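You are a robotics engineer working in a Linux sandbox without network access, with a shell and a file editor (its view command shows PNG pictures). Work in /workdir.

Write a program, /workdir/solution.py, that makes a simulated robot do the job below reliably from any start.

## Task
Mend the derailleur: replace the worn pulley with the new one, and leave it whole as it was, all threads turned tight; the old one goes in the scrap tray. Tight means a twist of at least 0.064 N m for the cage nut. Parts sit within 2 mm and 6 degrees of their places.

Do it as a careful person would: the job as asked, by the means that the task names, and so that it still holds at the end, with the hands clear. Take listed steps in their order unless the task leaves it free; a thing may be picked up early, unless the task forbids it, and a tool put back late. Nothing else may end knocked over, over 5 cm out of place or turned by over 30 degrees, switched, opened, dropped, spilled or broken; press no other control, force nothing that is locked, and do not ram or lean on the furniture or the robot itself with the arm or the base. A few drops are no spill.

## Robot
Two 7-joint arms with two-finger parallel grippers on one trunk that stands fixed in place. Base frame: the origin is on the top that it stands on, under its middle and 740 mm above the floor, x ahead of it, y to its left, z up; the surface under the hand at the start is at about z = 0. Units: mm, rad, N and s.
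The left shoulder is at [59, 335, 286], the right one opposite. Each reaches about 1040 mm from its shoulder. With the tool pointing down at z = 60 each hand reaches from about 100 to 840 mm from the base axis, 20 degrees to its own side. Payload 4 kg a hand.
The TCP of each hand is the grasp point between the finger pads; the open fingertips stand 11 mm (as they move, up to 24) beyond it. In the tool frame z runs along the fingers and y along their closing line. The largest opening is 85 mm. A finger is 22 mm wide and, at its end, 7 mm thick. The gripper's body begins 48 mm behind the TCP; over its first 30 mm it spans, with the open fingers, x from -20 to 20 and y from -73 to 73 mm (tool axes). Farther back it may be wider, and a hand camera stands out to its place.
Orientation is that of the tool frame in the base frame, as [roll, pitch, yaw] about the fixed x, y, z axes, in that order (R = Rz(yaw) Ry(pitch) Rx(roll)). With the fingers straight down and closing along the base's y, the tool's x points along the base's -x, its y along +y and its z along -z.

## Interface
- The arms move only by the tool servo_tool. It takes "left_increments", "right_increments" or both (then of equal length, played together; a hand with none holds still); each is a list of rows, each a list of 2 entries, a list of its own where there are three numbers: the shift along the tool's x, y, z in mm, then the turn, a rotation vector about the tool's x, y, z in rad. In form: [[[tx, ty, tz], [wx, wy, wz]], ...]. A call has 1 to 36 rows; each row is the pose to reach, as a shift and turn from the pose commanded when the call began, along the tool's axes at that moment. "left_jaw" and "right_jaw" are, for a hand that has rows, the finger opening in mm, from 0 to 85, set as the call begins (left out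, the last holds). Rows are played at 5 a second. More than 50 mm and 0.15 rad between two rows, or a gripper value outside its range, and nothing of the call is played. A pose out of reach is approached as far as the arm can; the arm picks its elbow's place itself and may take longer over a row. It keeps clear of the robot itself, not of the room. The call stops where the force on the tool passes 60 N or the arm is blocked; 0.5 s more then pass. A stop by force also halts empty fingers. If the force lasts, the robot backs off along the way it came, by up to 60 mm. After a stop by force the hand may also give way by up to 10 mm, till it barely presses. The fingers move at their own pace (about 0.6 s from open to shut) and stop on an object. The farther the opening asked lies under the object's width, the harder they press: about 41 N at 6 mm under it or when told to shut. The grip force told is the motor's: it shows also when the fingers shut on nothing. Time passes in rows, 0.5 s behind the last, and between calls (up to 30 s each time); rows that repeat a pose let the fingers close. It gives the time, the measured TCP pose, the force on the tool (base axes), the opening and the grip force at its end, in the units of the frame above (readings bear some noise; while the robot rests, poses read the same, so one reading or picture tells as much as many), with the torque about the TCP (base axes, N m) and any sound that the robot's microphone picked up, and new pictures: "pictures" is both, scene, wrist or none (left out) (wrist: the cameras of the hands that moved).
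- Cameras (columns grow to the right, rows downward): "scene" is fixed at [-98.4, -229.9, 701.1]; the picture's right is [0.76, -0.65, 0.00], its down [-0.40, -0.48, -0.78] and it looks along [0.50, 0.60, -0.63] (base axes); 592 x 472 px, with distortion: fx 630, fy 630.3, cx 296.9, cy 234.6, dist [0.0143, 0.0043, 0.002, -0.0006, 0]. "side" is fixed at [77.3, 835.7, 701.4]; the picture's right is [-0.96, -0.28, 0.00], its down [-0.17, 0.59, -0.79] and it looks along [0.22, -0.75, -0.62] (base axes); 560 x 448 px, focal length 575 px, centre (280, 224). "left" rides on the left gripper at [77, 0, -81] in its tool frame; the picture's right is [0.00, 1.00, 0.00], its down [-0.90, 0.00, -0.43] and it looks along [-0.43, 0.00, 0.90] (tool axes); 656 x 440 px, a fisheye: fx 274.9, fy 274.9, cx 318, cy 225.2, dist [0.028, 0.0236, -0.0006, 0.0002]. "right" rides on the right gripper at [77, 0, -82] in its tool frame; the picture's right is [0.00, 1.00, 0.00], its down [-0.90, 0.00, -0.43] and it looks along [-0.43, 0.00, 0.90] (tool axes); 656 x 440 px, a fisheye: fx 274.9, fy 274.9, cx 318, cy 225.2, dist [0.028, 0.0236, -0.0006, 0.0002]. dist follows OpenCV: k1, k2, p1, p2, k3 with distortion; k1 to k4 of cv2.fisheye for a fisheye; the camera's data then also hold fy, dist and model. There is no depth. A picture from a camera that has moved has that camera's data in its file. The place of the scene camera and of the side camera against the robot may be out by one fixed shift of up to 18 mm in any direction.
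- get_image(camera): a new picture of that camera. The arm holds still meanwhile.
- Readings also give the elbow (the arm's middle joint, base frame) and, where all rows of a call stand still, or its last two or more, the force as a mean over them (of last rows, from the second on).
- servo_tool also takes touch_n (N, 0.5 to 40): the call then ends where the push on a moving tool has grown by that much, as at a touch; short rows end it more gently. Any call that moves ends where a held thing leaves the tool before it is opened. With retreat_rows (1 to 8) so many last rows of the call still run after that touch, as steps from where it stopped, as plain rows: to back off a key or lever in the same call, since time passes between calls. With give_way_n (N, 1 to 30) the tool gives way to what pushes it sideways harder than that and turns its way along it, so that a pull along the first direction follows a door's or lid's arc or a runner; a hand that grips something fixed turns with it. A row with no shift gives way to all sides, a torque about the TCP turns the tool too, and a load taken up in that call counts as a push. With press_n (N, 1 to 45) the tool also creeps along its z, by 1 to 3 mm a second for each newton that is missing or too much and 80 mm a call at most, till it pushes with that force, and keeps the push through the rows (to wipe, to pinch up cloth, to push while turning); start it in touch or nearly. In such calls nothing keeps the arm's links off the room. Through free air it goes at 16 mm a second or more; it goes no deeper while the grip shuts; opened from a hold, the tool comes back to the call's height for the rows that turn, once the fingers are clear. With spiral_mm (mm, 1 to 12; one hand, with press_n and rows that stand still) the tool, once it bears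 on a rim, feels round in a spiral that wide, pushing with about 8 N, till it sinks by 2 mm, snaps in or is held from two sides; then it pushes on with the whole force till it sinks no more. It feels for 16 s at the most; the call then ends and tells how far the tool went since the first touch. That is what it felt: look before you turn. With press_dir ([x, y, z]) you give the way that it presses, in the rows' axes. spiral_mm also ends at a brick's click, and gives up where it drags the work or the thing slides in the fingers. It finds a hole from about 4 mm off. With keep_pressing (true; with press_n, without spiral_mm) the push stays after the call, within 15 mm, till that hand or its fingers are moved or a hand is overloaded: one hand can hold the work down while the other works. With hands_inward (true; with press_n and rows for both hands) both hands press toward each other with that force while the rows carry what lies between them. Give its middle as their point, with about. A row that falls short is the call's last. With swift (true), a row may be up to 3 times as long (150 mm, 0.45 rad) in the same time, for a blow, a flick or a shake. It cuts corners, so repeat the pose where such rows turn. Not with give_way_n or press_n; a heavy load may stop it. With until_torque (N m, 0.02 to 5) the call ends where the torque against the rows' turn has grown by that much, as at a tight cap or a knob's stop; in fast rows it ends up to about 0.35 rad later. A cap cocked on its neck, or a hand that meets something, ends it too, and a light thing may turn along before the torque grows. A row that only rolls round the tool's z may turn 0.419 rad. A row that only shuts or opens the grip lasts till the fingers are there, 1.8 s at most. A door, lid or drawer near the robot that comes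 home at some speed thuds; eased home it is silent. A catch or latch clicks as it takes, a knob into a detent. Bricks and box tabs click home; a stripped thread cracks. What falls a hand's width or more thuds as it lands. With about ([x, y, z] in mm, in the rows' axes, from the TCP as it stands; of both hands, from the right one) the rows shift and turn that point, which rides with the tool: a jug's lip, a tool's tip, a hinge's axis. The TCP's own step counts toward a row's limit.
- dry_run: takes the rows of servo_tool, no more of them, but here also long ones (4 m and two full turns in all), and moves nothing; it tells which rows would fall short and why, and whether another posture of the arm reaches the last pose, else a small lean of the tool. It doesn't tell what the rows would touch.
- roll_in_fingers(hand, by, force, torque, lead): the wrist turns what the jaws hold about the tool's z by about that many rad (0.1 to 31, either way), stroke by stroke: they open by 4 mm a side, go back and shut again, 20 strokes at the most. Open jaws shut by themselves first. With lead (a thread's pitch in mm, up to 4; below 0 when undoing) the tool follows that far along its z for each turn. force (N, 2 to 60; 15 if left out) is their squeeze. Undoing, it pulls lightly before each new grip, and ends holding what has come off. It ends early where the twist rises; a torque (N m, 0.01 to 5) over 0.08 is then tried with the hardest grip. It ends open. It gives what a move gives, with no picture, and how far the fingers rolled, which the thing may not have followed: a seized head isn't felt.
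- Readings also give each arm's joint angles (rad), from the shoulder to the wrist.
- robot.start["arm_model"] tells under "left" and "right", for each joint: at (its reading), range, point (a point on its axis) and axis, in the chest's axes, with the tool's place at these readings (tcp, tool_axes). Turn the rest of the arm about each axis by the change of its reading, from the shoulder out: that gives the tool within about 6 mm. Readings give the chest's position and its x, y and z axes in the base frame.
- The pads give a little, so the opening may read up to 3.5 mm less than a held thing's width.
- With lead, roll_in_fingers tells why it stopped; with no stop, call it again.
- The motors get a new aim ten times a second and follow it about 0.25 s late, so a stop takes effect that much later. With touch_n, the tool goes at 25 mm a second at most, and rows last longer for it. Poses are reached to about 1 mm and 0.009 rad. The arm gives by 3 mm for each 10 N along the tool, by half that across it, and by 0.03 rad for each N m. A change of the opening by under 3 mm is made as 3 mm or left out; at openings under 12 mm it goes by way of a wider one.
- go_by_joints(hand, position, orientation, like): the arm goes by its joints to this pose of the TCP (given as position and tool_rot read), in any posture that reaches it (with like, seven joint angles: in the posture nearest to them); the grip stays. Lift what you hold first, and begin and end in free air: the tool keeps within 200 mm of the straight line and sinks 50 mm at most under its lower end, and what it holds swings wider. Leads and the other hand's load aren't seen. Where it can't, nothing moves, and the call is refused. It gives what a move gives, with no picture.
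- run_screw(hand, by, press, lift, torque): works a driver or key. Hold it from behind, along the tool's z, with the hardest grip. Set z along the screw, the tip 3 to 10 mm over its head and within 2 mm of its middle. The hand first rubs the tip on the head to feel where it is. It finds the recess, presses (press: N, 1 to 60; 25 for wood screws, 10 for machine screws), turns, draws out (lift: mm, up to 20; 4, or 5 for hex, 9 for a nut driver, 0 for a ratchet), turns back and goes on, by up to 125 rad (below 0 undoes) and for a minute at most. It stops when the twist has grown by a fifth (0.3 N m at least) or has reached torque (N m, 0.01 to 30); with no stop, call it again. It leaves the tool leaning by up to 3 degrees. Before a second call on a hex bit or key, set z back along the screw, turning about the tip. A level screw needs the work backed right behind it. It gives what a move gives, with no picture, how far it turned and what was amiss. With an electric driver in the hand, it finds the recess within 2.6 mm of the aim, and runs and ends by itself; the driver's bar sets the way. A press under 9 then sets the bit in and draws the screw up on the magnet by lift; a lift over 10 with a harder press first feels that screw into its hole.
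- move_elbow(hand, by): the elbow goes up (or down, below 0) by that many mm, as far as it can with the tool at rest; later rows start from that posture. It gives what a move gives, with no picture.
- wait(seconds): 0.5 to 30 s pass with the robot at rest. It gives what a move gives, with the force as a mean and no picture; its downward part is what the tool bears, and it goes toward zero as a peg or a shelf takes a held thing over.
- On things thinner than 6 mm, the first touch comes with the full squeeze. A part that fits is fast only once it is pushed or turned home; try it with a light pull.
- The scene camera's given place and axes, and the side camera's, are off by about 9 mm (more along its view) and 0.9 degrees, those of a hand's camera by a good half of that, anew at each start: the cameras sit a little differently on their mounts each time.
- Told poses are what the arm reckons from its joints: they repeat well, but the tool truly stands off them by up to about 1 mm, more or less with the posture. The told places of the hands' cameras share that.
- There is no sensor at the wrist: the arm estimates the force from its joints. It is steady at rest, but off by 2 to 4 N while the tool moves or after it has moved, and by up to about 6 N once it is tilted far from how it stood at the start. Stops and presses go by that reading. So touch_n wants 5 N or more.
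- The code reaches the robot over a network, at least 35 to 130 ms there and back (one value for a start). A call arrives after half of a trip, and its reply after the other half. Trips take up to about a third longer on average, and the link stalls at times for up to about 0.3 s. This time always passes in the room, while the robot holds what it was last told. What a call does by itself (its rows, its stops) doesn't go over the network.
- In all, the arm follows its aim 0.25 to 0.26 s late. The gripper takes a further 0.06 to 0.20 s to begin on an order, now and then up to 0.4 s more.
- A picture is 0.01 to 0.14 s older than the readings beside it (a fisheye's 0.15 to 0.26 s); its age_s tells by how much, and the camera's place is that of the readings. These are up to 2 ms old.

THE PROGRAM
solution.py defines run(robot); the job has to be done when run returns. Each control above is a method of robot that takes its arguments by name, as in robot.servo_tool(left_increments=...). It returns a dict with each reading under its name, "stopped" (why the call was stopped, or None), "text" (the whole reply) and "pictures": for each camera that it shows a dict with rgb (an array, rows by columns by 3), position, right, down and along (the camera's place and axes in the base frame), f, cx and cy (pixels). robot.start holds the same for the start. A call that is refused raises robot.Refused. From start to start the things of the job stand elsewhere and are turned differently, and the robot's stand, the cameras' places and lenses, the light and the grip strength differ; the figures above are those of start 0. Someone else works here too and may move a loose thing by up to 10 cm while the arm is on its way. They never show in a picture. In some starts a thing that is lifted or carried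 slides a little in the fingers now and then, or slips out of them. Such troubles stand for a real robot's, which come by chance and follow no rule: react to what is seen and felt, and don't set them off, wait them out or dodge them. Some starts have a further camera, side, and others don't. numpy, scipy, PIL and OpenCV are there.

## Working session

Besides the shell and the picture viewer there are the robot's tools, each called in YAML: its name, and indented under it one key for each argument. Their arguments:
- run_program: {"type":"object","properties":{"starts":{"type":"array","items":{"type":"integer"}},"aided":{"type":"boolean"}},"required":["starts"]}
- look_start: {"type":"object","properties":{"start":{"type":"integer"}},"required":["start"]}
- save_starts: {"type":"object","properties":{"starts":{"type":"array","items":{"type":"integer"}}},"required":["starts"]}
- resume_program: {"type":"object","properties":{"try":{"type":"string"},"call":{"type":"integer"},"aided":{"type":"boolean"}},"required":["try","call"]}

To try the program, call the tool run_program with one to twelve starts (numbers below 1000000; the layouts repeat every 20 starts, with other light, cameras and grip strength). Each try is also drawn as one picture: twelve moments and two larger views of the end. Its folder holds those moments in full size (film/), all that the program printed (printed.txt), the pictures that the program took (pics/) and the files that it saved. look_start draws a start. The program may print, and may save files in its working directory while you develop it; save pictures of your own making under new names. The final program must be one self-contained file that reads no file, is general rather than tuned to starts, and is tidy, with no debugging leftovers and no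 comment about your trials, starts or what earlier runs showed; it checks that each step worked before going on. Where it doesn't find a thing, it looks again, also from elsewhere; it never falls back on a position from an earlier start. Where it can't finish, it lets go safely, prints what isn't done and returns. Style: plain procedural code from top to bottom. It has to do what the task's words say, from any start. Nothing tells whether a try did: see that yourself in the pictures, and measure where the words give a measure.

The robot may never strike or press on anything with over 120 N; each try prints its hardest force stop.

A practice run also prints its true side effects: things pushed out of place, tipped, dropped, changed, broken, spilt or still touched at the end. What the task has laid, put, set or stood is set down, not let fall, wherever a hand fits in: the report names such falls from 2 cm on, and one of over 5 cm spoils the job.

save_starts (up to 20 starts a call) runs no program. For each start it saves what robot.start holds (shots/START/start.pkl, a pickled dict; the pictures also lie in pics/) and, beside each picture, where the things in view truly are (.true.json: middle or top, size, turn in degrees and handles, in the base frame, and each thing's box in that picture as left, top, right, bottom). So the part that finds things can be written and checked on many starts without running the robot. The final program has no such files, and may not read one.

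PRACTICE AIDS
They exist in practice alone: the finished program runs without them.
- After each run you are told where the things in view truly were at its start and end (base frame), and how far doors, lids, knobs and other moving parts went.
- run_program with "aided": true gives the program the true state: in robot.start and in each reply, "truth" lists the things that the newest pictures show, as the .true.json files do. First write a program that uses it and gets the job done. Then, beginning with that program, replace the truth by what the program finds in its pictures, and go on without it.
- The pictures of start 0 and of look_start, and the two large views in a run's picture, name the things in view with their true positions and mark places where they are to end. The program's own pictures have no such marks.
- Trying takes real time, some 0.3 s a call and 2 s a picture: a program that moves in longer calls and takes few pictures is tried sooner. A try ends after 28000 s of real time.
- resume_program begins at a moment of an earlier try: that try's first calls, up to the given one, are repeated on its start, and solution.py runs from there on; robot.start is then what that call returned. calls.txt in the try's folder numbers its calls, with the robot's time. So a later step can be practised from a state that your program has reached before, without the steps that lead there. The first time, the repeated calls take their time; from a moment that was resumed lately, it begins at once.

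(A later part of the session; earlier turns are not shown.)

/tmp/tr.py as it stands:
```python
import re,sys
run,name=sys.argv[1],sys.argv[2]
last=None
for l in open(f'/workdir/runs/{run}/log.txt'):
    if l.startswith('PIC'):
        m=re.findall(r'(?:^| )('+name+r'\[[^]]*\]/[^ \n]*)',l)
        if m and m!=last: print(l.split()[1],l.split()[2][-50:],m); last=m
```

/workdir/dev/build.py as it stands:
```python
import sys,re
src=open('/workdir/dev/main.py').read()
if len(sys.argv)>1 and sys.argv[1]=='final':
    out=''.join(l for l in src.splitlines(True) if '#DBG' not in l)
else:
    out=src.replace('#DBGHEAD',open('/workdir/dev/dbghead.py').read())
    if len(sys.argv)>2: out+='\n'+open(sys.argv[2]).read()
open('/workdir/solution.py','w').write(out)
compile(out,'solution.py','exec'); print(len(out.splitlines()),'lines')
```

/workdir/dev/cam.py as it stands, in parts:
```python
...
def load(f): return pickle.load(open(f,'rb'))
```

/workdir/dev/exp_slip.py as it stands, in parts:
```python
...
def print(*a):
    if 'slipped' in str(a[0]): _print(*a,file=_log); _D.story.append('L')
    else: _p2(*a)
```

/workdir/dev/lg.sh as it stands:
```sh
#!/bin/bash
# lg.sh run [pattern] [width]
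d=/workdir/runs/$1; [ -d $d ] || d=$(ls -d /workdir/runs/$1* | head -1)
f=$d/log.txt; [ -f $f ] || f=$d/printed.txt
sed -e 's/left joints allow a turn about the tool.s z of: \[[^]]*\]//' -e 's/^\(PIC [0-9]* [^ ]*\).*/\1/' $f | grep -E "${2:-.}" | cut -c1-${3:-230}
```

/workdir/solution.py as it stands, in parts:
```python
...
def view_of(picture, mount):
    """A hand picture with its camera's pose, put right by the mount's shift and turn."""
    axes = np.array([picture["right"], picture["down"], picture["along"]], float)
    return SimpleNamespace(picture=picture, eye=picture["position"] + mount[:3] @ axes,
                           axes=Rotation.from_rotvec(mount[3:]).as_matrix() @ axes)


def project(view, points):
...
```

run_program:
  starts: [140,142,143,151,141,144,153,146,149,150,154,156]
  aided: true

```text
start 140: the program ran to its end; ended at 1626 s after 1022 calls; force stops 0; side effects: none; picture: runs/022_start140/film.png
truly, at the start (base frame, mm): dust shield middle [315.0, 332.0, 88.0], turned -90.0 degrees; pulley middle [205.0, 180.0, 21.0], turned -90.0 degrees; dust shield middle [315.0, 268.0, 88.0], turned -90.0 degrees; pulley middle [315.0, 268.0, 82.0], turned -90.0 degrees; outer cage plate middle [315.0, 300.0, 92.0], turned -90.0 degrees; cage nut middle [315.0, 332.0, 98.0], turned -90.0 degrees; cage nut middle [315.0, 268.0, 98.0], turned -90.0 degrees; worn pulley middle [315.0, 332.0, 82.0], turned -90.0 degrees; scrap tray top [325.0, 142.0, 13.0], turned -90.0 degrees; pedal cage frame middle [385.0, -5.0, 65.0], turned -90.0 degrees; tread block middle [390.0, -102.0, 53.0], turned -90.0 degrees; tread block middle [310.0, -102.0, 53.0], turned -90.0 degrees; derailleur leaflet middle [560.0, 312.0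, 133.0], turned -90.0 degrees; outer end plate middle [315.0, -5.0, 20.0], turned -90.0 degrees; chrome barrel middle [245.0, -102.0, 52.0], turned -90.0 degrees; black dust cap middle [248.0, -5.0, 22.0], turned -90.0 degrees
truly, at the end (base frame, mm): dust shield middle [315.0, 332.0, 77.0], turned -94.0 degrees; dust shield middle [352.0, 448.0, 11.0], turned 152.0 degrees; pulley middle [205.0, 179.0, 21.0], turned -90.0 degrees; dust shield middle [315.0, 268.0, 88.0], turned -90.0 degrees; pulley middle [315.0, 267.0, 82.0], turned -90.0 degrees; outer cage plate middle [416.0, 212.0, 11.0], turned -90.0 degrees; cage nut middle [292.0, 451.0, 14.0], turned 31.0 degrees; cage nut middle [359.0, 396.0, 14.0], turned 150.0 degrees; worn pulley middle [347.0, 212.0, 31.0], turned -91.0 degrees; scrap tray top [325.0, 141.0, 13.0], turned -90.0 degrees; derailleur stand middle [315.0, 295.0, 56.0], turned -90.0 degrees; derailleur board middle [300.0, 300.0, 11.0], turned -90.0 degrees; scrap tray middle [325.0, 141.0, 22.0], turned -90.0 degrees; derailleur leaflet middle [560.0, 312.0, 133.0], turned -90.0 degrees; tread block middle [390.0, -102.0, 53.0], turned -90.0 degrees; tread block middle [310.0, -102.0, 53.0], turned -90.0 degrees
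first  park DROP L t- (14,277,18) f+
cage p park DROP L t- (-92,-159,14 t0 e3) f+
dust s park DROP L t- (14,103,11 t0 e1) f+
worn p scra DROP L t- (18,-93,26 t57 e7) f- none t- (22,-91,30 t90 e6) f- none t- (26,-90,33 t90 e4) f- none t- (31,-94,27 t90 e9) f- none t- none t- none t- none t- none t- none t- none
Not finished: Failed('the worn pulley could not be put in its place')
Not done: scrap the worn pulley, fit the new pulley, fit the dust shield, fit the cage plate, fit the first cage nut, fit the second cage nut

start 142: the program ran to its end; ended at 1971 s after 1232 calls; force stops 0; side effects: none; picture: runs/022_start142/film.png
truly, at the start (base frame, mm): dust shield middle [315.0, 332.0, 77.0], turned -90.0 degrees; dust shield middle [315.0, 332.0, 88.0], turned -90.0 degrees; pulley middle [205.0, 180.0, 21.0], turned -90.0 degrees; dust shield middle [315.0, 268.0, 88.0], turned -90.0 degrees; pulley middle [315.0, 268.0, 82.0], turned -90.0 degrees; outer cage plate middle [315.0, 300.0, 92.0], turned -90.0 degrees; cage nut middle [315.0, 332.0, 98.0], turned -90.0 degrees; cage nut middle [315.0, 268.0, 98.0], turned -90.0 degrees; worn pulley middle [315.0, 332.0, 82.0], turned -90.0 degrees; scrap tray top [325.0, 142.0, 13.0], turned -90.0 degrees; pedal cage frame middle [385.0, -5.0, 65.0], turned -90.0 degrees; scrap tray middle [325.0, 142.0, 22.0], turned -90.0 degrees; outer end plate middle [315.0, -5.0, 20.0], turned -90.0 degrees; tread block middle [390.0, -102.0, 53.0], turned -90.0 degrees; tread block middle [310.0, -102.0, 53.0], turned -90.0 degrees; black dust cap middle [248.0, -5.0, 22.0], turned -90.0 degrees
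truly, at the end (base frame, mm): dust shield middle [314.0, 333.0, 77.0], turned -73.0 degrees; dust shield middle [314.0, 332.0, 88.0], turned -7.0 degrees; pulley middle [315.0, 333.0, 82.0], turned 20.0 degrees; dust shield middle [315.0, 268.0, 88.0], turned -90.0 degrees; pulley middle [315.0, 268.0, 82.0], turned -90.0 degrees; outer cage plate middle [315.0, 301.0, 92.0], turned 90.0 degrees; cage nut middle [314.0, 332.0, 98.0], turned 49.0 degrees; cage nut middle [315.0, 268.0, 98.0], turned 59.0 degrees; worn pulley middle [328.0, 140.0, 17.0], turned -90.0 degrees; scrap tray top [325.0, 142.0, 13.0], turned -90.0 degrees; derailleur stand middle [314.0, 296.0, 56.0], turned -90.0 degrees; derailleur board middle [300.0, 300.0, 11.0], turned -90.0 degrees; scrap tray middle [325.0, 142.0, 22.0], turned -90.0 degrees; derailleur leaflet middle [560.0, 311.0, 133.0], turned -89.0 degrees; pedal cage frame middle [385.0, -5.0, 65.0], turned -90.0 degrees; outer end plate middle [315.0, -5.0, 20.0], turned -90.0 degrees
first  park DROP L t- (31,71,16 t0 e3) f+
dust s park DROP L t- (49,6,34 t0 e1) f+
new pu put_ t+
dust s put_ DROP L t- (13,4,75 t0 e9) f- (76,6,12 t0 e2) f+
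cage p put_ DROP L t- (-92,-165,13 t0 e3) f+
first  put_ DROP L t- (0,3,97 t90 e2) f+ t- (76,86,15 t90 e1) f+ t- (77,87,15 t90 e1) f+
The derailleur is mended.

start 143: the program ran to its end; ended at 1816 s after 1220 calls; force stops 0; side effects: none; picture: runs/022_start143/film.png
truly, at the start (base frame, mm): dust shield middle [315.0, 382.0, 88.0], turned -90.0 degrees; pulley middle [205.0, 230.0, 21.0], turned -90.0 degrees; dust shield middle [315.0, 318.0, 88.0], turned -90.0 degrees; pulley middle [315.0, 318.0, 82.0], turned -90.0 degrees; outer cage plate middle [315.0, 350.0, 92.0], turned -90.0 degrees; cage nut middle [315.0, 382.0, 98.0], turned -90.0 degrees; cage nut middle [315.0, 318.0, 98.0], turned -90.0 degrees; worn pulley middle [315.0, 382.0, 82.0], turned -90.0 degrees; scrap tray top [325.0, 192.0, 13.0], turned -90.0 degrees; pedal cage frame middle [385.0, 45.0, 65.0], turned -90.0 degrees; tread block middle [390.0, -52.0, 53.0], turned -90.0 degrees; tread block middle [310.0, -52.0, 53.0], turned -90.0 degrees; outer end plate middle [315.0, 45.0, 20.0], turned -90.0 degrees; chrome barrel middle [245.0, -52.0, 52.0], turned -90.0 degrees; black dust cap middle [248.0, 45.0, 22.0], turned -90.0 degrees; block board middle [290.0, 10.0, 14.0], turned -90.0 degrees
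truly, at the end (base frame, mm): dust shield middle [314.0, 387.0, 88.0], turned -172.0 degrees; pulley middle [315.0, 386.0, 82.0], turned -3.0 degrees; dust shield middle [315.0, 322.0, 88.0], turned -142.0 degrees; pulley middle [314.0, 322.0, 82.0], turned -134.0 degrees; outer cage plate middle [359.0, 467.0, 11.0], turned -90.0 degrees; cage nut middle [358.0, 447.0, 18.0], turned 96.0 degrees; cage nut middle [395.0, 311.0, 14.0], turned 60.0 degrees; worn pulley middle [325.0, 190.0, 17.0], turned -90.0 degrees; scrap tray top [325.0, 192.0, 13.0], turned -90.0 degrees; derailleur stand middle [314.0, 350.0, 56.0], turned -90.0 degrees; derailleur board middle [300.0, 350.0, 11.0], turned -90.0 degrees; scrap tray middle [325.0, 192.0, 22.0], turned -90.0 degrees; derailleur leaflet middle [566.0, 344.0, 133.0], turned -92.0 degrees; tread block middle [390.0, -52.0, 53.0], turned -90.0 degrees; tread block middle [310.0, -52.0, 53.0], turned -90.0 degrees; pedal cage frame middle [385.0, 45.0, 65.0], turned -90.0 degrees
dust s put_ DROP L t- (8,-79,15 t0 e4) f- (13,-72,36 t0 e26) f- none t- (13,-81,15 t0 e4) f+
first  put_ DROP L t- (0,-21,95 t0 e2) f+ t- (3,4,80 t0 e110) f- (0,0,94 t0 e119) f- (2,-4,68 t0 e101) f- (0,-9,82 t0 e109) f- (1,15,93 t0 e118) f- (1,-21,91 t0 e111) f- (1,-38,66 t0 e94) f- (2,-15,59 t0 e92) f- (0,-12,102 t0 e122) f- (4,19,78 t0 e105) f- (2,7,53 t0 e99) f- (0,32,72 t0 e94)
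Not finished: Failed('the first cage nut could not be put in its place')
Not done: fit the first cage nut, fit the second cage nut

start 151: the program ran to its end; ended at 1899 s after 1336 calls; force stops 0; side effects: none; picture: runs/022_start151/film.png
truly, at the start (base frame, mm): dust shield middle [315.0, 432.0, 88.0], turned -90.0 degrees; pulley middle [205.0, 280.0, 21.0], turned -90.0 degrees; dust shield middle [315.0, 368.0, 88.0], turned -90.0 degrees; pulley middle [315.0, 368.0, 82.0], turned -90.0 degrees; outer cage plate middle [315.0, 400.0, 92.0], turned -90.0 degrees; cage nut middle [315.0, 432.0, 98.0], turned -90.0 degrees; cage nut middle [315.0, 368.0, 98.0], turned -90.0 degrees; worn pulley middle [315.0, 432.0, 82.0], turned -90.0 degrees; scrap tray top [325.0, 242.0, 13.0], turned -90.0 degrees; tread block middle [390.0, -2.0, 53.0], turned -90.0 degrees; pedal cage frame middle [385.0, 95.0, 65.0], turned -90.0 degrees; tread block middle [310.0, -2.0, 53.0], turned -90.0 degrees; chrome barrel middle [245.0, -2.0, 52.0], turned -90.0 degrees; outer end plate middle [315.0, 95.0, 20.0], turned -90.0 degrees; black dust cap middle [248.0, 95.0, 22.0], turned -90.0 degrees; block board middle [290.0, 60.0, 14.0], turned -90.0 degrees
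truly, at the end (base frame, mm): dust shield middle [314.0, 432.0, 88.0], turned 91.0 degrees; pulley middle [314.0, 431.0, 82.0], turned -49.0 degrees; dust shield middle [314.0, 368.0, 88.0], turned -80.0 degrees; pulley middle [315.0, 367.0, 82.0], turned -78.0 degrees; outer cage plate middle [390.0, 403.0, 11.0], turned 96.0 degrees; cage nut middle [359.0, 500.0, 14.0], turned 91.0 degrees; cage nut middle [338.0, 553.0, 14.0], turned 91.0 degrees; worn pulley middle [326.0, 239.0, 17.0], turned -89.0 degrees; scrap tray top [325.0, 242.0, 13.0], turned -90.0 degrees; derailleur stand middle [314.0, 395.0, 56.0], turned -90.0 degrees; derailleur board middle [300.0, 400.0, 11.0], turned -90.0 degrees; scrap tray middle [325.0, 242.0, 22.0], turned -90.0 degrees; derailleur leaflet middle [563.0, 399.0, 133.0], turned -90.0 degrees; tread block middle [390.0, -2.0, 53.0], turned -90.0 degrees; tread block middle [310.0, -2.0, 53.0], turned -90.0 degrees; pedal cage frame middle [385.0, 95.0, 65.0], turned -90.0 degrees
first  park DROP L t- (33,83,15 t0 e2) f+
second park L t- (21,151,15 t0 e1) f+
dust s park DROP L t- (-14,117,14 t180 e3) f+
new pu put_ DROP L t- (0,3,84 t13 e1) f+ t+ t+
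cage p put_ DROP L t- (1,-14,88 t0 e16) f+ L t- (77,3,12 t0 e2) f- (77,3,12 t0 e2) f- (77,3,13 t0 e2) f- (77,3,13 t0 e2) f- (60,29,77 t0 e73) f- (77,3,13 t0 e2) f- none t- (77,2,13 t0 e2) f- (77,3,13 t0 e2) f- (77,2,12 t0 e2) f- (77,2,13 t0 e2) f- (77,2,12 t0 e2)
Not finished: Failed('the cage plate could not be put in its place')
Not done: fit the cage plate, fit the first cage nut, fit the second cage nut

start 141: the program ran to its end; ended at 1620 s after 991 calls; force stops 0; side effects: dr worn was dropped, not set down; picture: runs/022_start141/film.png
truly, at the start (base frame, mm): dust shield middle [365.0, 82.0, 77.0], turned -90.0 degrees; dust shield middle [365.0, 82.0, 88.0], turned -90.0 degrees; pulley middle [255.0, -70.0, 21.0], turned -90.0 degrees; dust shield middle [365.0, 18.0, 77.0], turned -90.0 degrees; dust shield middle [365.0, 18.0, 88.0], turned -90.0 degrees; pulley middle [365.0, 18.0, 82.0], turned -90.0 degrees; outer cage plate middle [365.0, 50.0, 92.0], turned -90.0 degrees; cage nut middle [365.0, 82.0, 98.0], turned -90.0 degrees; cage nut middle [365.0, 18.0, 98.0], turned -90.0 degrees; worn pulley middle [365.0, 82.0, 82.0], turned -90.0 degrees; scrap tray top [375.0, -108.0, 13.0], turned -90.0 degrees; pedal cage frame middle [435.0, -255.0, 65.0], turned -90.0 degrees; tread block middle [440.0, -352.0, 53.0], turned -90.0 degrees; outer end plate middle [365.0, -255.0, 20.0], turned -90.0 degrees; tread block middle [360.0, -352.0, 53.0], turned -90.0 degrees; scrap tray middle [375.0, -108.0, 22.0], turned -90.0 degrees
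truly, at the end (base frame, mm): dust shield middle [364.0, 82.0, 77.0], turned -90.0 degrees; dust shield middle [363.0, 82.0, 88.0], turned -88.0 degrees; pulley middle [364.0, 81.0, 82.0], turned -82.0 degrees; dust shield middle [363.0, 18.0, 88.0], turned -90.0 degrees; pulley middle [363.0, 18.0, 82.0], turned -90.0 degrees; outer cage plate middle [363.0, 50.0, 92.0], turned -90.0 degrees; cage nut middle [364.0, 82.0, 98.0], turned 60.0 degrees; cage nut middle [363.0, 18.0, 98.0], turned 59.0 degrees; worn pulley middle [373.0, -108.0, 17.0], turned -49.0 degrees; scrap tray top [373.0, -108.0, 13.0], turned -90.0 degrees; derailleur stand middle [363.0, 46.0, 56.0], turned -90.0 degrees; derailleur board middle [350.0, 50.0, 11.0], turned -90.0 degrees; scrap tray middle [373.0, -108.0, 22.0], turned -90.0 degrees; derailleur leaflet middle [618.0, 85.0, 133.0], turned -90.0 degrees; pedal cage frame middle [435.0, -255.0, 65.0], turned -90.0 degrees; brass block nut middle [240.0, -225.0, 21.0], turned -90.0 degrees
cage p park DROP L t- (-20,112,13 t0 e2) f+
worn p scra DROP L t- (12,-147,16 t0 e2) f- (-11,-173,13 t0 e4) f- (-12,-171,15 t0 e3) L f- (60,-62,26 t117 e4) f+
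The derailleur is mended.

start 144: the program ran to its end; ended at 1546 s after 1123 calls; force stops 0; side effects: none; picture: runs/022_start144/film.png
truly, at the start (base frame, mm): dust shield middle [365.0, 82.0, 88.0], turned -90.0 degrees; pulley middle [255.0, -70.0, 21.0], turned -90.0 degrees; dust shield middle [365.0, 18.0, 88.0], turned -90.0 degrees; pulley middle [365.0, 18.0, 82.0], turned -90.0 degrees; outer cage plate middle [365.0, 50.0, 92.0], turned -90.0 degrees; cage nut middle [365.0, 82.0, 98.0], turned -90.0 degrees; cage nut middle [365.0, 18.0, 98.0], turned -90.0 degrees; worn pulley middle [365.0, 82.0, 82.0], turned -90.0 degrees; scrap tray top [375.0, -108.0, 13.0], turned -90.0 degrees; pedal cage frame middle [435.0, -255.0, 65.0], turned -90.0 degrees; tread block middle [440.0, -352.0, 53.0], turned -90.0 degrees; tread block middle [360.0, -352.0, 53.0], turned -90.0 degrees; outer end plate middle [365.0, -255.0, 20.0], turned -90.0 degrees; scrap tray middle [375.0, -108.0, 22.0], turned -90.0 degrees; block board middle [340.0, -290.0, 14.0], turned -90.0 degrees; black dust cap middle [298.0, -255.0, 22.0], turned -90.0 degrees
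truly, at the end (base frame, mm): dust shield middle [365.0, 79.0, 88.0], turned -106.0 degrees; pulley middle [366.0, 79.0, 82.0], turned -38.0 degrees; dust shield middle [365.0, 15.0, 88.0], turned -97.0 degrees; pulley middle [365.0, 14.0, 82.0], turned -72.0 degrees; outer cage plate middle [331.0, 190.0, 17.0], turned -130.0 degrees; cage nut middle [336.0, 196.0, 23.0], turned 115.0 degrees; cage nut middle [409.0, 143.0, 14.0], turned 150.0 degrees; worn pulley middle [379.0, -113.0, 17.0], turned -90.0 degrees; scrap tray top [375.0, -109.0, 13.0], turned -90.0 degrees; derailleur stand middle [365.0, 43.0, 56.0], turned -90.0 degrees; derailleur board middle [350.0, 49.0, 11.0], turned -90.0 degrees; scrap tray middle [375.0, -109.0, 22.0], turned -90.0 degrees; derailleur leaflet middle [613.0, 65.0, 133.0], turned -91.0 degrees; tread block middle [360.0, -352.0, 53.0], turned -90.0 degrees; chrome barrel middle [295.0, -352.0, 52.0], turned -90.0 degrees; pedal cage frame middle [435.0, -255.0, 65.0], turned -90.0 degrees
new pu put_ DROP L t- (-30,10,38 t0 e4) f+
first  put_ DROP L t- (0,4,95 t0 e3) f+ t- (0,-5,82 t0 e130) f- (1,-8,97 t0 e140) f- (2,-3,67 t0 e121) f- (1,-20,89 t0 e145) f- (2,-36,71 t0 e151) f- (0,5,92 t0 e128) f- (2,8,77 t0 e116) f- (2,-17,74 t0 e135) f- (2,-14,57 t0 e126) f- (-17,163,16 t9 e19) f- (1,-8,97 t0 e140) f- (1,-20,89 t0 e146)
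Not finished: Failed('the first cage nut could not be put in its place')
Not done: fit the first cage nut, fit the second cage nut

start 153: the program ran to its end; ended at 1430 s after 880 calls; force stops 0; side effects: dr worn was dropped, not set down; picture: runs/022_start153/film.png
truly, at the start (base frame, mm): dust shield middle [365.0, 282.0, 88.0], turned -90.0 degrees; pulley middle [255.0, 130.0, 21.0], turned -90.0 degrees; dust shield middle [365.0, 218.0, 88.0], turned -90.0 degrees; pulley middle [365.0, 218.0, 82.0], turned -90.0 degrees; outer cage plate middle [365.0, 250.0, 92.0], turned -90.0 degrees; cage nut middle [365.0, 282.0, 98.0], turned -90.0 degrees; cage nut middle [365.0, 218.0, 98.0], turned -90.0 degrees; worn pulley middle [365.0, 282.0, 82.0], turned -90.0 degrees; scrap tray top [375.0, 92.0, 13.0], turned -90.0 degrees; scrap tray middle [375.0, 92.0, 22.0], turned -90.0 degrees; pedal cage frame middle [435.0, -55.0, 65.0], turned -90.0 degrees; outer end plate middle [365.0, -55.0, 20.0], turned -90.0 degrees; black dust cap middle [298.0, -55.0, 22.0], turned -90.0 degrees; brass block nut middle [240.0, -25.0, 21.0], turned -90.0 degrees; tread block middle [360.0, -152.0, 53.0], turned -90.0 degrees; block board middle [340.0, -90.0, 14.0], turned -90.0 degrees
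truly, at the end (base frame, mm): dust shield middle [365.0, 283.0, 88.0], turned -74.0 degrees; pulley middle [364.0, 282.0, 82.0], turned -98.0 degrees; dust shield middle [365.0, 219.0, 88.0], turned -90.0 degrees; pulley middle [365.0, 218.0, 82.0], turned -90.0 degrees; outer cage plate middle [364.0, 251.0, 92.0], turned -90.0 degrees; cage nut middle [364.0, 283.0, 98.0], turned 60.0 degrees; cage nut middle [365.0, 219.0, 98.0], turned 60.0 degrees; worn pulley middle [379.0, 90.0, 17.0], turned 33.0 degrees; scrap tray top [375.0, 92.0, 13.0], turned -90.0 degrees; derailleur stand middle [364.0, 246.0, 56.0], turned -90.0 degrees; derailleur board middle [350.0, 250.0, 11.0], turned -90.0 degrees; scrap tray middle [375.0, 92.0, 22.0], turned -90.0 degrees; derailleur leaflet middle [612.0, 273.0, 133.0], turned -90.0 degrees; pedal cage frame middle [435.0, -55.0, 65.0], turned -90.0 degrees; outer end plate middle [365.0, -55.0, 20.0], turned -90.0 degrees; brass block nut middle [240.0, -25.0, 21.0], turned -90.0 degrees
dust s park L t- (69,-4,12 t0 e1) f+
worn p scra DROP L t- (9,-173,16 t0 e0) f+
The derailleur is mended.

start 146: the program ran to its end; ended at 1774 s after 1096 calls; force stops 0; side effects: none; picture: runs/022_start146/film.png
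truly, at the start (base frame, mm): dust shield middle [365.0, 332.0, 88.0], turned -90.0 degrees; pulley middle [255.0, 180.0, 21.0], turned -90.0 degrees; dust shield middle [365.0, 268.0, 88.0], turned -90.0 degrees; pulley middle [365.0, 268.0, 82.0], turned -90.0 degrees; outer cage plate middle [365.0, 300.0, 92.0], turned -90.0 degrees; cage nut middle [365.0, 332.0, 98.0], turned -90.0 degrees; cage nut middle [365.0, 268.0, 98.0], turned -90.0 degrees; worn pulley middle [365.0, 332.0, 82.0], turned -90.0 degrees; scrap tray top [359.0, 150.0, 13.0], turned -80.0 degrees; pedal cage frame middle [435.0, -5.0, 65.0], turned -90.0 degrees; tread block middle [360.0, -102.0, 53.0], turned -90.0 degrees; outer end plate middle [365.0, -5.0, 20.0], turned -90.0 degrees; tread block middle [440.0, -102.0, 53.0], turned -90.0 degrees; black dust cap middle [298.0, -5.0, 22.0], turned -90.0 degrees; chrome barrel middle [295.0, -102.0, 52.0], turned -90.0 degrees; block board middle [340.0, -40.0, 14.0], turned -90.0 degrees
truly, at the end (base frame, mm): dust shield middle [366.0, 333.0, 88.0], turned -116.0 degrees; pulley middle [366.0, 333.0, 82.0], turned -50.0 degrees; dust shield middle [365.0, 269.0, 88.0], turned -91.0 degrees; pulley middle [365.0, 268.0, 82.0], turned -91.0 degrees; outer cage plate middle [365.0, 302.0, 92.0], turned -91.0 degrees; cage nut middle [366.0, 333.0, 98.0], turned -121.0 degrees; cage nut middle [365.0, 269.0, 98.0], turned 158.0 degrees; worn pulley middle [359.0, 150.0, 17.0], turned -75.0 degrees; scrap tray top [360.0, 151.0, 13.0], turned -80.0 degrees; derailleur stand middle [365.0, 297.0, 56.0], turned -91.0 degrees; derailleur board middle [351.0, 301.0, 11.0], turned -90.0 degrees; scrap tray middle [360.0, 151.0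, 22.0], turned -80.0 degrees; derailleur leaflet middle [614.0, 301.0, 133.0], turned -91.0 degrees; pedal cage frame middle [435.0, -5.0, 65.0], turned -90.0 degrees; outer end plate middle [365.0, -5.0, 20.0], turned -90.0 degrees; brass block nut middle [240.0, 25.0, 21.0], turned -90.0 degrees
first  park DROP L t- (24,62,35 t0 e1) f+
second park DROP L t- (-46,-59,34 t90 e3) f+ t- (-28,150,15 t90 e1) L f- (-135,68,14 t180 e1) f+
cage p put_ DROP L t- (0,-6,91 t0 e13) f+
second put_ DROP L t- (-208,-233,5 t0 e2) f+
The derailleur is mended.

start 149: the program ran to its end; ended at 2137 s after 1425 calls; force stops 0; side effects: none; picture: runs/022_start149/film.png
truly, at the start (base frame, mm): dust shield middle [365.0, 332.0, 88.0], turned -90.0 degrees; pulley middle [255.0, 180.0, 21.0], turned -90.0 degrees; dust shield middle [365.0, 268.0, 88.0], turned -90.0 degrees; pulley middle [365.0, 268.0, 82.0], turned -90.0 degrees; outer cage plate middle [365.0, 300.0, 92.0], turned -90.0 degrees; cage nut middle [365.0, 332.0, 98.0], turned -90.0 degrees; cage nut middle [365.0, 268.0, 98.0], turned -90.0 degrees; worn pulley middle [365.0, 332.0, 82.0], turned -90.0 degrees; scrap tray top [375.0, 142.0, 13.0], turned -90.0 degrees; pedal cage frame middle [435.0, -5.0, 65.0], turned -90.0 degrees; outer end plate middle [365.0, -5.0, 20.0], turned -90.0 degrees; scrap tray middle [375.0, 142.0, 22.0], turned -90.0 degrees; black dust cap middle [298.0, -5.0, 22.0], turned -90.0 degrees; tread block middle [360.0, -102.0, 53.0], turned -90.0 degrees; brass block nut middle [240.0, 25.0, 21.0], turned -90.0 degrees; block board middle [340.0, -40.0, 14.0], turned -90.0 degrees
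truly, at the end (base frame, mm): dust shield middle [364.0, 332.0, 88.0], turned -94.0 degrees; pulley middle [364.0, 331.0, 82.0], turned -90.0 degrees; dust shield middle [363.0, 268.0, 88.0], turned -91.0 degrees; pulley middle [363.0, 267.0, 82.0], turned -91.0 degrees; outer cage plate middle [363.0, 300.0, 92.0], turned -91.0 degrees; cage nut middle [363.0, 331.0, 98.0], turned 49.0 degrees; cage nut middle [376.0, 258.0, 37.0], turned 148.0 degrees; worn pulley middle [378.0, 138.0, 17.0], turned -90.0 degrees; scrap tray top [375.0, 142.0, 13.0], turned -90.0 degrees; derailleur stand middle [363.0, 295.0, 56.0], turned -90.0 degrees; derailleur board middle [350.0, 300.0, 11.0], turned -90.0 degrees; scrap tray middle [375.0, 142.0, 22.0], turned -90.0 degrees; derailleur leaflet middle [612.0, 334.0, 133.0], turned -89.0 degrees; tread block middle [360.0, -102.0, 53.0], turned -90.0 degrees; chrome barrel middle [295.0, -102.0, 52.0], turned -90.0 degrees; pedal cage frame middle [435.0, -5.0, 65.0], turned -90.0 degrees
first  park DROP L t- (-26,117,14 t90 e3) f+ t- (72,92,15 t90 e2) f+ t- (70,92,15 t90 e1) f+
second park t- none
dust s park DROP L t- (19,105,12 t0 e2) f+
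dust s put_ DROP L t- (-34,-84,15 t180 e4) f+
second put_ DROP L t- none t- none t- none t- none t- none t- none t- none t- none t- none t- (32,-20,52 t90 e32) f- none t- none t- (33,-21,55 t90 e33) f- none
Not finished: Failed('the second cage nut could not be put in its place')
Not done: fit the second cage nut

start 150: the program ran to its end; ended at 1385 s after 806 calls; force stops 0; side effects: dr worn was dropped, not set down; picture: runs/022_start150/film.png
truly, at the start (base frame, mm): dust shield middle [365.0, 432.0, 88.0], turned -90.0 degrees; pulley middle [255.0, 280.0, 21.0], turned -90.0 degrees; dust shield middle [365.0, 368.0, 88.0], turned -90.0 degrees; pulley middle [365.0, 368.0, 82.0], turned -90.0 degrees; outer cage plate middle [365.0, 400.0, 92.0], turned -90.0 degrees; cage nut middle [365.0, 432.0, 98.0], turned -90.0 degrees; cage nut middle [365.0, 368.0, 98.0], turned -90.0 degrees; worn pulley middle [365.0, 432.0, 82.0], turned -90.0 degrees; scrap tray top [375.0, 242.0, 13.0], turned -90.0 degrees; tread block middle [360.0, -2.0, 53.0], turned -90.0 degrees; tread block middle [440.0, -2.0, 53.0], turned -90.0 degrees; chrome barrel middle [295.0, -2.0, 52.0], turned -90.0 degrees; pedal cage frame middle [435.0, 95.0, 65.0], turned -90.0 degrees; derailleur stand middle [365.0, 395.0, 56.0], turned -90.0 degrees; outer end plate middle [365.0, 95.0, 20.0], turned -90.0 degrees; black dust cap middle [298.0, 95.0, 22.0], turned -90.0 degrees
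truly, at the end (base frame, mm): dust shield middle [366.0, 433.0, 88.0], turned -115.0 degrees; pulley middle [366.0, 433.0, 82.0], turned 0.0 degrees; pulley middle [365.0, 368.0, 82.0], turned -90.0 degrees; outer cage plate middle [365.0, 400.0, 92.0], turned -90.0 degrees; cage nut middle [365.0, 433.0, 98.0], turned -1.0 degrees; cage nut middle [365.0, 369.0, 98.0], turned -1.0 degrees; worn pulley middle [379.0, 241.0, 17.0], turned 91.0 degrees; scrap tray top [375.0, 243.0, 13.0], turned -90.0 degrees; derailleur stand middle [365.0, 396.0, 56.0], turned -90.0 degrees; derailleur board middle [351.0, 401.0, 11.0], turned -90.0 degrees; scrap tray middle [375.0, 243.0, 22.0], turned -90.0 degrees; derailleur leaflet middle [615.0, 388.0, 133.0], turned -88.0 degrees; pedal cage frame middle [435.0, 95.0, 65.0], turned -90.0 degrees; outer end plate middle [365.0, 95.0, 20.0], turned -90.0 degrees; tread block middle [360.0, -2.0, 53.0], turned -90.0 degrees; brass block nut middle [240.0, 125.0, 21.0], turned -90.0 degrees
worn p scra DROP L t- (20,-160,16 t0 e2) f+
The derailleur is mended.

start 154: the program ran to its end; ended at 1934 s after 1307 calls; force stops 0; side effects: none; picture: runs/022_start154/film.png
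truly, at the start (base frame, mm): dust shield middle [365.0, 82.0, 88.0], turned -90.0 degrees; pulley middle [255.0, -70.0, 21.0], turned -90.0 degrees; dust shield middle [365.0, 18.0, 88.0], turned -90.0 degrees; pulley middle [365.0, 18.0, 82.0], turned -90.0 degrees; outer cage plate middle [365.0, 50.0, 92.0], turned -90.0 degrees; cage nut middle [365.0, 82.0, 98.0], turned -90.0 degrees; cage nut middle [365.0, 18.0, 98.0], turned -90.0 degrees; worn pulley middle [365.0, 82.0, 82.0], turned -90.0 degrees; scrap tray top [375.0, -108.0, 13.0], turned -90.0 degrees; pedal cage frame middle [435.0, -255.0, 65.0], turned -90.0 degrees; scrap tray middle [375.0, -108.0, 22.0], turned -90.0 degrees; outer end plate middle [365.0, -255.0, 20.0], turned -90.0 degrees; derailleur leaflet middle [613.0, 86.0, 133.0], turned -90.0 degrees; tread block middle [440.0, -352.0, 53.0], turned -90.0 degrees; black dust cap middle [298.0, -255.0, 22.0], turned -90.0 degrees; tread block middle [360.0, -352.0, 53.0], turned -90.0 degrees
truly, at the end (base frame, mm): pulley middle [364.0, 81.0, 82.0], turned -82.0 degrees; pulley middle [364.0, 17.0, 82.0], turned -90.0 degrees; outer cage plate middle [364.0, 49.0, 92.0], turned -90.0 degrees; cage nut middle [367.0, 47.0, 36.0], turned 32.0 degrees; cage nut middle [281.0, 139.0, 14.0], turned 150.0 degrees; worn pulley middle [378.0, -112.0, 17.0], turned -90.0 degrees; scrap tray top [375.0, -108.0, 13.0], turned -90.0 degrees; derailleur stand middle [364.0, 45.0, 56.0], turned -90.0 degrees; derailleur board middle [350.0, 50.0, 11.0], turned -90.0 degrees; scrap tray middle [375.0, -108.0, 22.0], turned -90.0 degrees; derailleur leaflet middle [613.0, 86.0, 133.0], turned -90.0 degrees; tread block middle [360.0,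 -352.0, 53.0], turned -90.0 degrees; chrome barrel middle [295.0, -352.0, 52.0], turned -90.0 degrees; tread block middle [440.0, -352.0, 53.0], turned -90.0 degrees; pedal cage frame middle [435.0, -255.0, 65.0], turned -90.0 degrees; brass block nut middle [240.0, -225.0, 21.0], turned -90.0 degrees
first  park DROP L t- (-95,-20,14 t90 e1) f+ t- (-27,152,14 t90 e0) f+
second park DROP L t- (-66,67,14 t0 e1) f+
dust s put_ DROP L t- (83,13,12 t180 e3) f+
cage p put_ DROP L t- (-78,-146,25 t20 e5) f+
first  put_ DROP L t- none t- none t- none t- none t- none t- none t- none t- none t- none t- none t- none t- none t- none t- none
Not finished: Failed('the first cage nut could not be put in its place')
Not done: fit the first cage nut, fit the second cage nut

start 156: the program ran to its end; ended at 1586 s after 1131 calls; force stops 0; side effects: dr worn was dropped, not set down; picture: runs/022_start156/film.png
truly, at the start (base frame, mm): dust shield middle [365.0, 82.0, 77.0], turned -90.0 degrees; dust shield middle [365.0, 82.0, 88.0], turned -90.0 degrees; pulley middle [255.0, -70.0, 21.0], turned -90.0 degrees; dust shield middle [365.0, 18.0, 77.0], turned -90.0 degrees; dust shield middle [365.0, 18.0, 88.0], turned -90.0 degrees; pulley middle [365.0, 18.0, 82.0], turned -90.0 degrees; outer cage plate middle [365.0, 50.0, 92.0], turned -90.0 degrees; cage nut middle [365.0, 82.0, 98.0], turned -90.0 degrees; cage nut middle [365.0, 18.0, 98.0], turned -90.0 degrees; worn pulley middle [365.0, 82.0, 82.0], turned -90.0 degrees; scrap tray top [375.0, -108.0, 13.0], turned -90.0 degrees; pedal cage frame middle [435.0, -255.0, 65.0], turned -90.0 degrees; scrap tray middle [375.0, -108.0, 22.0], turned -90.0 degrees; outer end plate middle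 [365.0, -255.0, 20.0], turned -90.0 degrees; tread block middle [440.0, -352.0, 53.0], turned -90.0 degrees; black dust cap middle [298.0, -255.0, 22.0], turned -90.0 degrees
truly, at the end (base frame, mm): dust shield middle [364.0, 81.0, 77.0], turned -90.0 degrees; dust shield middle [364.0, 81.0, 88.0], turned -88.0 degrees; pulley middle [364.0, 81.0, 82.0], turned -82.0 degrees; dust shield middle [365.0, 17.0, 77.0], turned -97.0 degrees; dust shield middle [365.0, 17.0, 88.0], turned -118.0 degrees; pulley middle [364.0, 17.0, 82.0], turned -120.0 degrees; outer cage plate middle [320.0, 78.0, 33.0], turned -101.0 degrees; cage nut middle [301.0, 140.0, 14.0], turned 150.0 degrees; cage nut middle [280.0, 50.0, 14.0], turned -119.0 degrees; worn pulley middle [375.0, -110.0, 17.0], turned 63.0 degrees; scrap tray top [375.0, -109.0, 13.0], turned -90.0 degrees; derailleur stand middle [364.0, 45.0, 56.0], turned -90.0 degrees; derailleur board middle [350.0, 50.0, 11.0], turned -90.0 degrees; scrap tray middle [375.0, -109.0, 22.0], turned -90.0 degrees; derailleur leaflet middle [619.0, 50.0, 133.0], turned -90.0 degrees; tread block middle [360.0, -352.0, 53.0], turned -90.0 degrees
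dust s park t- none
worn p scra DROP L t- (15,-153,18 t0 e2) f+
cage p put_ DROP L t- (-43,27,31 t0 e2) f- (-42,26,32 t0 e2) f- (-43,26,32 t0 e2) f- (-43,27,34 t0 e1) f- (-42,27,33 t0 e1) f- none t- (-44,26,32 t0 e2) f- (-44,26,32 t0 e2) f- (-43,26,34 t0 e2) f- (-43,27,34 t0 e2) f- (-43,26,34 t0 e2) f- none t- (-43,27,33 t0 e1) f- (-43,27,33 t0 e1)
Not finished: Failed('the cage plate could not be put in its place')
Not done: fit the cage plate, fit the first cage nut, fit the second cage nut
```

```bash
cd /workdir && python3 - <<'EOF'
import glob,re,os
n=0
for d in sorted(glob.glob('runs/0[12]*')):
    f=d+'/log.txt'
    if not os.path.exists(f): continue
    L=open(f).read().split('\n'); n+=1
    for i,l in enumerate(L):
        if 'slipped' in l:
            prev=[x for x in L[max(0,i-3):i] if x.startswith('  ') and ' rt' in x][-1:]
            if prev and 'fly/set_jaw' not in prev[0]:
                g=[k for k in range(i) if L[k].startswith('## gripped')][-1]
                t0=float(L[g-1].split()[0]); t=float(prev[0].split()[0])
                print(d[5:],l[4:16],'dt%.1f'%(t-t0),re.sub(r' e\[.*','',prev[0]).split(None,2)[2].replace('handle/',''))
print(n)
EOF
```

```text
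021_start111 dust shield  dt4.8 put_on/sight_stand/look_at/fly/fly/move p[359.7 348.1 145.7]
022_start141 worn pulley  dt12.1 fish_out/park/carry/fly/fly p[466.1 -32.9 165.2]
022_start146 second cage  dt10.9 fish_out/park/carry/fly/fly/move p[342.5 446.1 152. ]
022_start151 second cage  dt10.9 park/carry/fly/fly p[336.8 552.3 143.7]
022_start151 cage plate s dt9.0 put_on/carry/fly/fly/move p[313.8 399.3 146.1]
022_start153 dust shield  dt9.1 park/carry/fly/fly/move p[441.1 244.3 146.7]
49
```

```bash
cd /workdir && dev/lg.sh 022_start151 . 175 | awk '/ck_put_on_cage_plate/{f=1} f' | grep -E 'grip choice|fish_out/(feel|grip|move)|gripped|attempt' | sed -e 's/handle\///g' -e 's/ rt[0-9]*//' -e 's/ J .*stopped/ STOP/' | sed -n 9,22p | cut -c1-150; echo; dev/lg.sh 022_start156 . 175 | awk '/ck_put_on_cage_plate/{f=1} f' | grep -E 'grip choice|fish_out/(feel|grip|move)|gripped|attempt' | sed -e 's/handle\///g' -e 's/ rt[0-9]*//' -e 's/ J .*stopped/ STOP/'| sed -n 5,16p | cut -c1-150
```

```text
  1244.8 fish_out/grip/set_jaw p[317.2 393.2 108.2] e[1.3 1.8 1.9] F[-1.7, 4.0, 6.7] Tz0.1 w16.0/33.5 J 
## gripped cage plate [ 7.67  1.86 25.53] 16.0
  1247.4 fish_out/feel/move p[315.  391.3 145.6] e[-0.9 -0.1 -0.4] F[-1.7, 1.0, 0.0] Tz0.13 w16.0/33.7 J 
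## attempt 1 cage plate fish True
## grip choice (array([290.701, 552.191,  33.914]), np.float64(-1.57), np.float64(0.0), 24.8) 0.0
## grip choice (array([290.857, 548.068,  33.914]), np.float64(-1.55), np.float64(0.0), 24.8) 0.011390079985259316
## gripped cage plate [ 0.3   0.75 23.68] 16.0
## attempt 2 cage plate take False
## grip choice (array([392.377, 388.22 ,  34.591]), np.float64(-4.64), np.float64(-0.125), 23.8) 174.11585541693609
  1337.3 fish_out/feel/move p[392.6 387.9  91.2] e[ 0.2 -0.3 -0.1] F[-1.8, 1.2, 0.4] Tz0.1 w23.5/0.0 J 
  1340.4 fish_out/feel/move p[392.8 388.2  49.2] e[ 0.4 -0.   8.6] F[-1.6, 0.7, 1.1] Tz0.18 w23.5/0.1 STOP in row 13 (left hand): the force on the
  1341.1 fish_out/move p[392.4 388.3  49.5] e[-0.4  0.1  0.4] F[-1.6, 0.5, 1.7] Tz0.15 w23.5/0.0 J 
  1342.3 fish_out/grip/set_jaw p[392.4 388.2  49.5] e[-0.4  0.   0.4] F[-1.6, 0.4, 0.9] Tz0.14 w0.0/27.6 J 
  1343.2 fish_out/grip/set_jaw p[392.4 388.2  49.5] e[-0.4  0.   0.4] F[-1.6, 0.7, 2.0] Tz0.16 w24.8/0.1 J 

## grip choice (array([315.503,  54.188,  50.81 ]), np.float64(-4.91), np.float64(0.5), 23.8) 573.57723478243
  934.7 fish_out/feel/move p[315.8  54.4  99.1] e[ 0.3  0.2 -0.4] F[2.6, 2.3, -0.8] Tz0.01 w24.0/0.0 J 
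  937.1 fish_out/feel/move p[315.7  53.8  72.7] e[ 0.2 -0.4 15.9] F[2.3, 2.1, -1.7] Tz0.04 w24.0/0.1 STOP in row 9 (left hand): the force on the t
  937.8 fish_out/move p[315.7  53.8  72.7] e[0.  0.  0.1] F[2.3, 2.1, -1.6] Tz0.03 w24.0/0.1 J 
  939.2 fish_out/grip/set_jaw p[315.7  53.8  72.6] e[ 0.  0. -0.] F[2.7, 2.2, -2.6] Tz0.05 w0.0/25.0 J 
  940.3 fish_out/grip/set_jaw p[315.6  53.9  72.7] e[-0.1  0.1  0.1] F[1.8, 2.9, -2.0] Tz0.11 w24.8/0.1 J 
## attempt 1 cage plate fish False
## grip choice (array([315.437,  54.259,  50.666]), np.float64(-4.91), np.float64(0.5), 23.8) 604.7998660537658
  989.2 fish_out/feel/move p[316.   54.7  99.2] e[ 0.6  0.4 -0.2] F[1.2, 1.8, -0.8] Tz0.02 w23.6/0.0 J 
  991.6 fish_out/feel/move p[315.5  54.1  72.2] e[ 0.1 -0.2 15.5] F[2.0, 2.3, -0.9] Tz0.06 w23.6/0.0 STOP in row 9 (left hand): the force on the t
  992.4 fish_out/move p[315.4  54.   72.6] e[-0.1 -0.1  0.5] F[1.9, 2.2, -0.2] Tz-0.04 w23.6/0.1 J 
  993.5 fish_out/grip/set_jaw p[315.4  54.   72.5] e[-0.1 -0.1  0.4] F[2.8, 1.8, -1.6] Tz-0.01 w0.0/23.1 J 
```

```bash
cd /workdir && python3 dev/build.py final >/dev/null && cp solution.py /tmp/S.py && cat > /tmp/crop.py <<'EOF'
import sys,pickle,glob,numpy as np,cv2
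sys.path.insert(0,'/tmp'); import S
def crops(run,P,which,half=55,size=200):
    V=[(f,pickle.load(open(f,'rb'))) for f in sorted(glob.glob(f'/workdir/runs/{run}/v*.pkl'))]
    V=[(f,v) for f,v in V if 'search_for' in v['where']][which]
    out=[]
    for f,v in V:
        view=S.view_of(v['pic'],v['mount']); c=S.project(view,np.array(P,float))
        im=cv2.getRectSubPix(v['pic']['rgb'],(2*half,2*half),tuple(c.astype(float)))
        im=cv2.resize(im,(size,size),interpolation=cv2.INTER_CUBIC)[:,:,::-1].copy(); cv2.circle(im,(size//2,size//2),16,(0,255,0),1); out.append(im)
    return np.hstack(out)
if __name__=='__main__':
    cv2.imwrite('/tmp/c.png',np.vstack([crops('022_start140',(347,212,31),slice(-5,None)),crops('022_start149',(376,258,37),slice(-5,None)),crops('022_start154',(367,47,36),slice(-5,None))]))
EOF
python3 /tmp/crop.py; python3 /tmp/tr.py 022_start140 worn_pulley | cut -c1-120 | tail -7;  python3 /tmp/tr.py 022_start149 cage_nut | tail -2 | cut -c1-160; python3 /tmp/tr.py 022_start154 cage_nut | tail -2| cut -c1-160;  dev/lg.sh 022_start140 . 175 | awk '/ck_scrap/{f=1} f' | grep -E 'searched|grip choice|fish_out/(feel|grip)|gripped|attempt' | sed -e 's/handle\///g' -e 's/ rt[0-9]*//' -e 's/ J .*stopped.*/ STOP/' -e 's/np.float64//g' -e 's/array//g' -e 's/ e\[.*Tz[^ ]*//' | sed -n 2,28p | cut -c1-130
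```

```text
1 find_stand/look_at/look ['worn_pulley[315, 332, 82]/-90.0/0']
26 handle/handle/pick_up/look_at/look ['worn_pulley[315, 331, 82]/-90.0/0']
68 ndle/search_for/search_for/look_round/look_at/look ['worn_pulley[332, 212, 31]/-107.0/57']
74 ndle/search_for/search_for/look_round/look_at/look ['worn_pulley[334, 212, 31]/-90.0/90']
86 ndle/search_for/search_for/look_round/look_at/look ['worn_pulley[339, 212, 31]/-90.0/90']
98 ndle/search_for/search_for/look_round/look_at/look ['worn_pulley[343, 212, 31]/-105.0/90']
110 ndle/search_for/search_for/look_round/look_at/look ['worn_pulley[347, 212, 31]/-91.0/90']
134 ndle/search_for/search_for/look_round/look_at/look ['cage_nut[363, 331, 98]/49.0/0', 'cage_nut[376, 258, 37]/149.0/90']
206 ndle/search_for/search_for/look_round/look_at/look ['cage_nut[363, 331, 98]/49.0/0', 'cage_nut[376, 258, 37]/148.0/90']
119 handle/handle/put_on/sight_stand/look_at/look ['cage_nut[364, -3, 127]/150.0/0', 'cage_nut[281, 139, 14]/150.0/0']
120 ndle/search_for/search_for/look_round/look_at/look ['cage_nut[367, 47, 36]/32.0/0', 'cage_nut[281, 139, 14]/150.0/0']
## attempt 0 worn pulley take False
## searched worn pulley (([334.9, 206.6,  26.6]), ([-0.663,  0.215,  0.717]), (0.42937433498332767))
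## grip choice (([334.942, 214.599,  43.154]), (-1.57), (0.0), 61.0) 27.928257806376728
  946.7 fish_out/feel/move p[334.7 214.9  95.5] w61.2/0.0 J 
  949.7 fish_out/feel/move p[335.  214.7  48.9] w61.2/0.1 J 
  952.3 fish_out/feel/move p[335.  214.7  41. ] w61.2/0.1 J 
  953.8 fish_out/grip/set_jaw p[335.  214.6  41.1] w8.1/21.6 J 
  955.0 fish_out/grip/set_jaw p[335.  214.7  41.1] w53.6/0.1 J 
## attempt 1 worn pulley fish False
## searched worn pulley (([336.2, 221.7,  58.2]), ([0.872, 0.037, 0.489]), (0.04329568596915581))
## searched worn pulley (([336.4, 222.1,  58.1]), ([ 0.887, -0.03 ,  0.462]), (0.05054999640106955))
## attempt 2 worn pulley take False
## searched worn pulley (([339.1, 208.7,  30.2]), ([-0.891,  0.006,  0.454]), (0.14454694327084786))
## searched worn pulley (([338.9, 211.9,  31. ]), ([-0.889, -0.023,  0.457]), (0.1577218649650423))
## grip choice (([339.089, 212.653,  46.761]), (-4.72), (0.0), 61.0) 60.724707894171964
  1054.2 fish_out/feel/move p[339.2 212.4  98.9] w61.2/0.1 J 
  1057.2 fish_out/feel/move p[339.1 212.5  52.5] w61.2/0.0 J 
  1060.7 fish_out/feel/move p[339.  212.5  39.4] w61.2/0.0 J 
  1062.3 fish_out/grip/set_jaw p[339.2 212.5  39.5] w8.1/21.3 J 
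  1063.6 fish_out/grip/set_jaw p[339.1 212.5  39.4] w52.8/0.1 J 
## attempt 3 worn pulley fish False
## searched worn pulley (([340.7, 222.7,  62.6]), ([ 0.871, -0.086,  0.484]), (0.01868688497085295))
## searched worn pulley (([342.4, 217. ,  64.8]), ([ 0.519, -0.545,  0.658]), (0.02007599732017322))
## attempt 4 worn pulley take False
## searched worn pulley (([342.7, 210.3,  33.1]), ([-0.83 , -0.18 ,  0.528]), (0.14960727492482878))
## searched worn pulley (([343.1, 210.1,  31.7]), ([-0.816, -0.157,  0.556]), (0.1543482750211819))
## grip choice (([344.061, 215.424,  50.554]), (-4.98), (0.125), 61.0) 53.64913306791301
```

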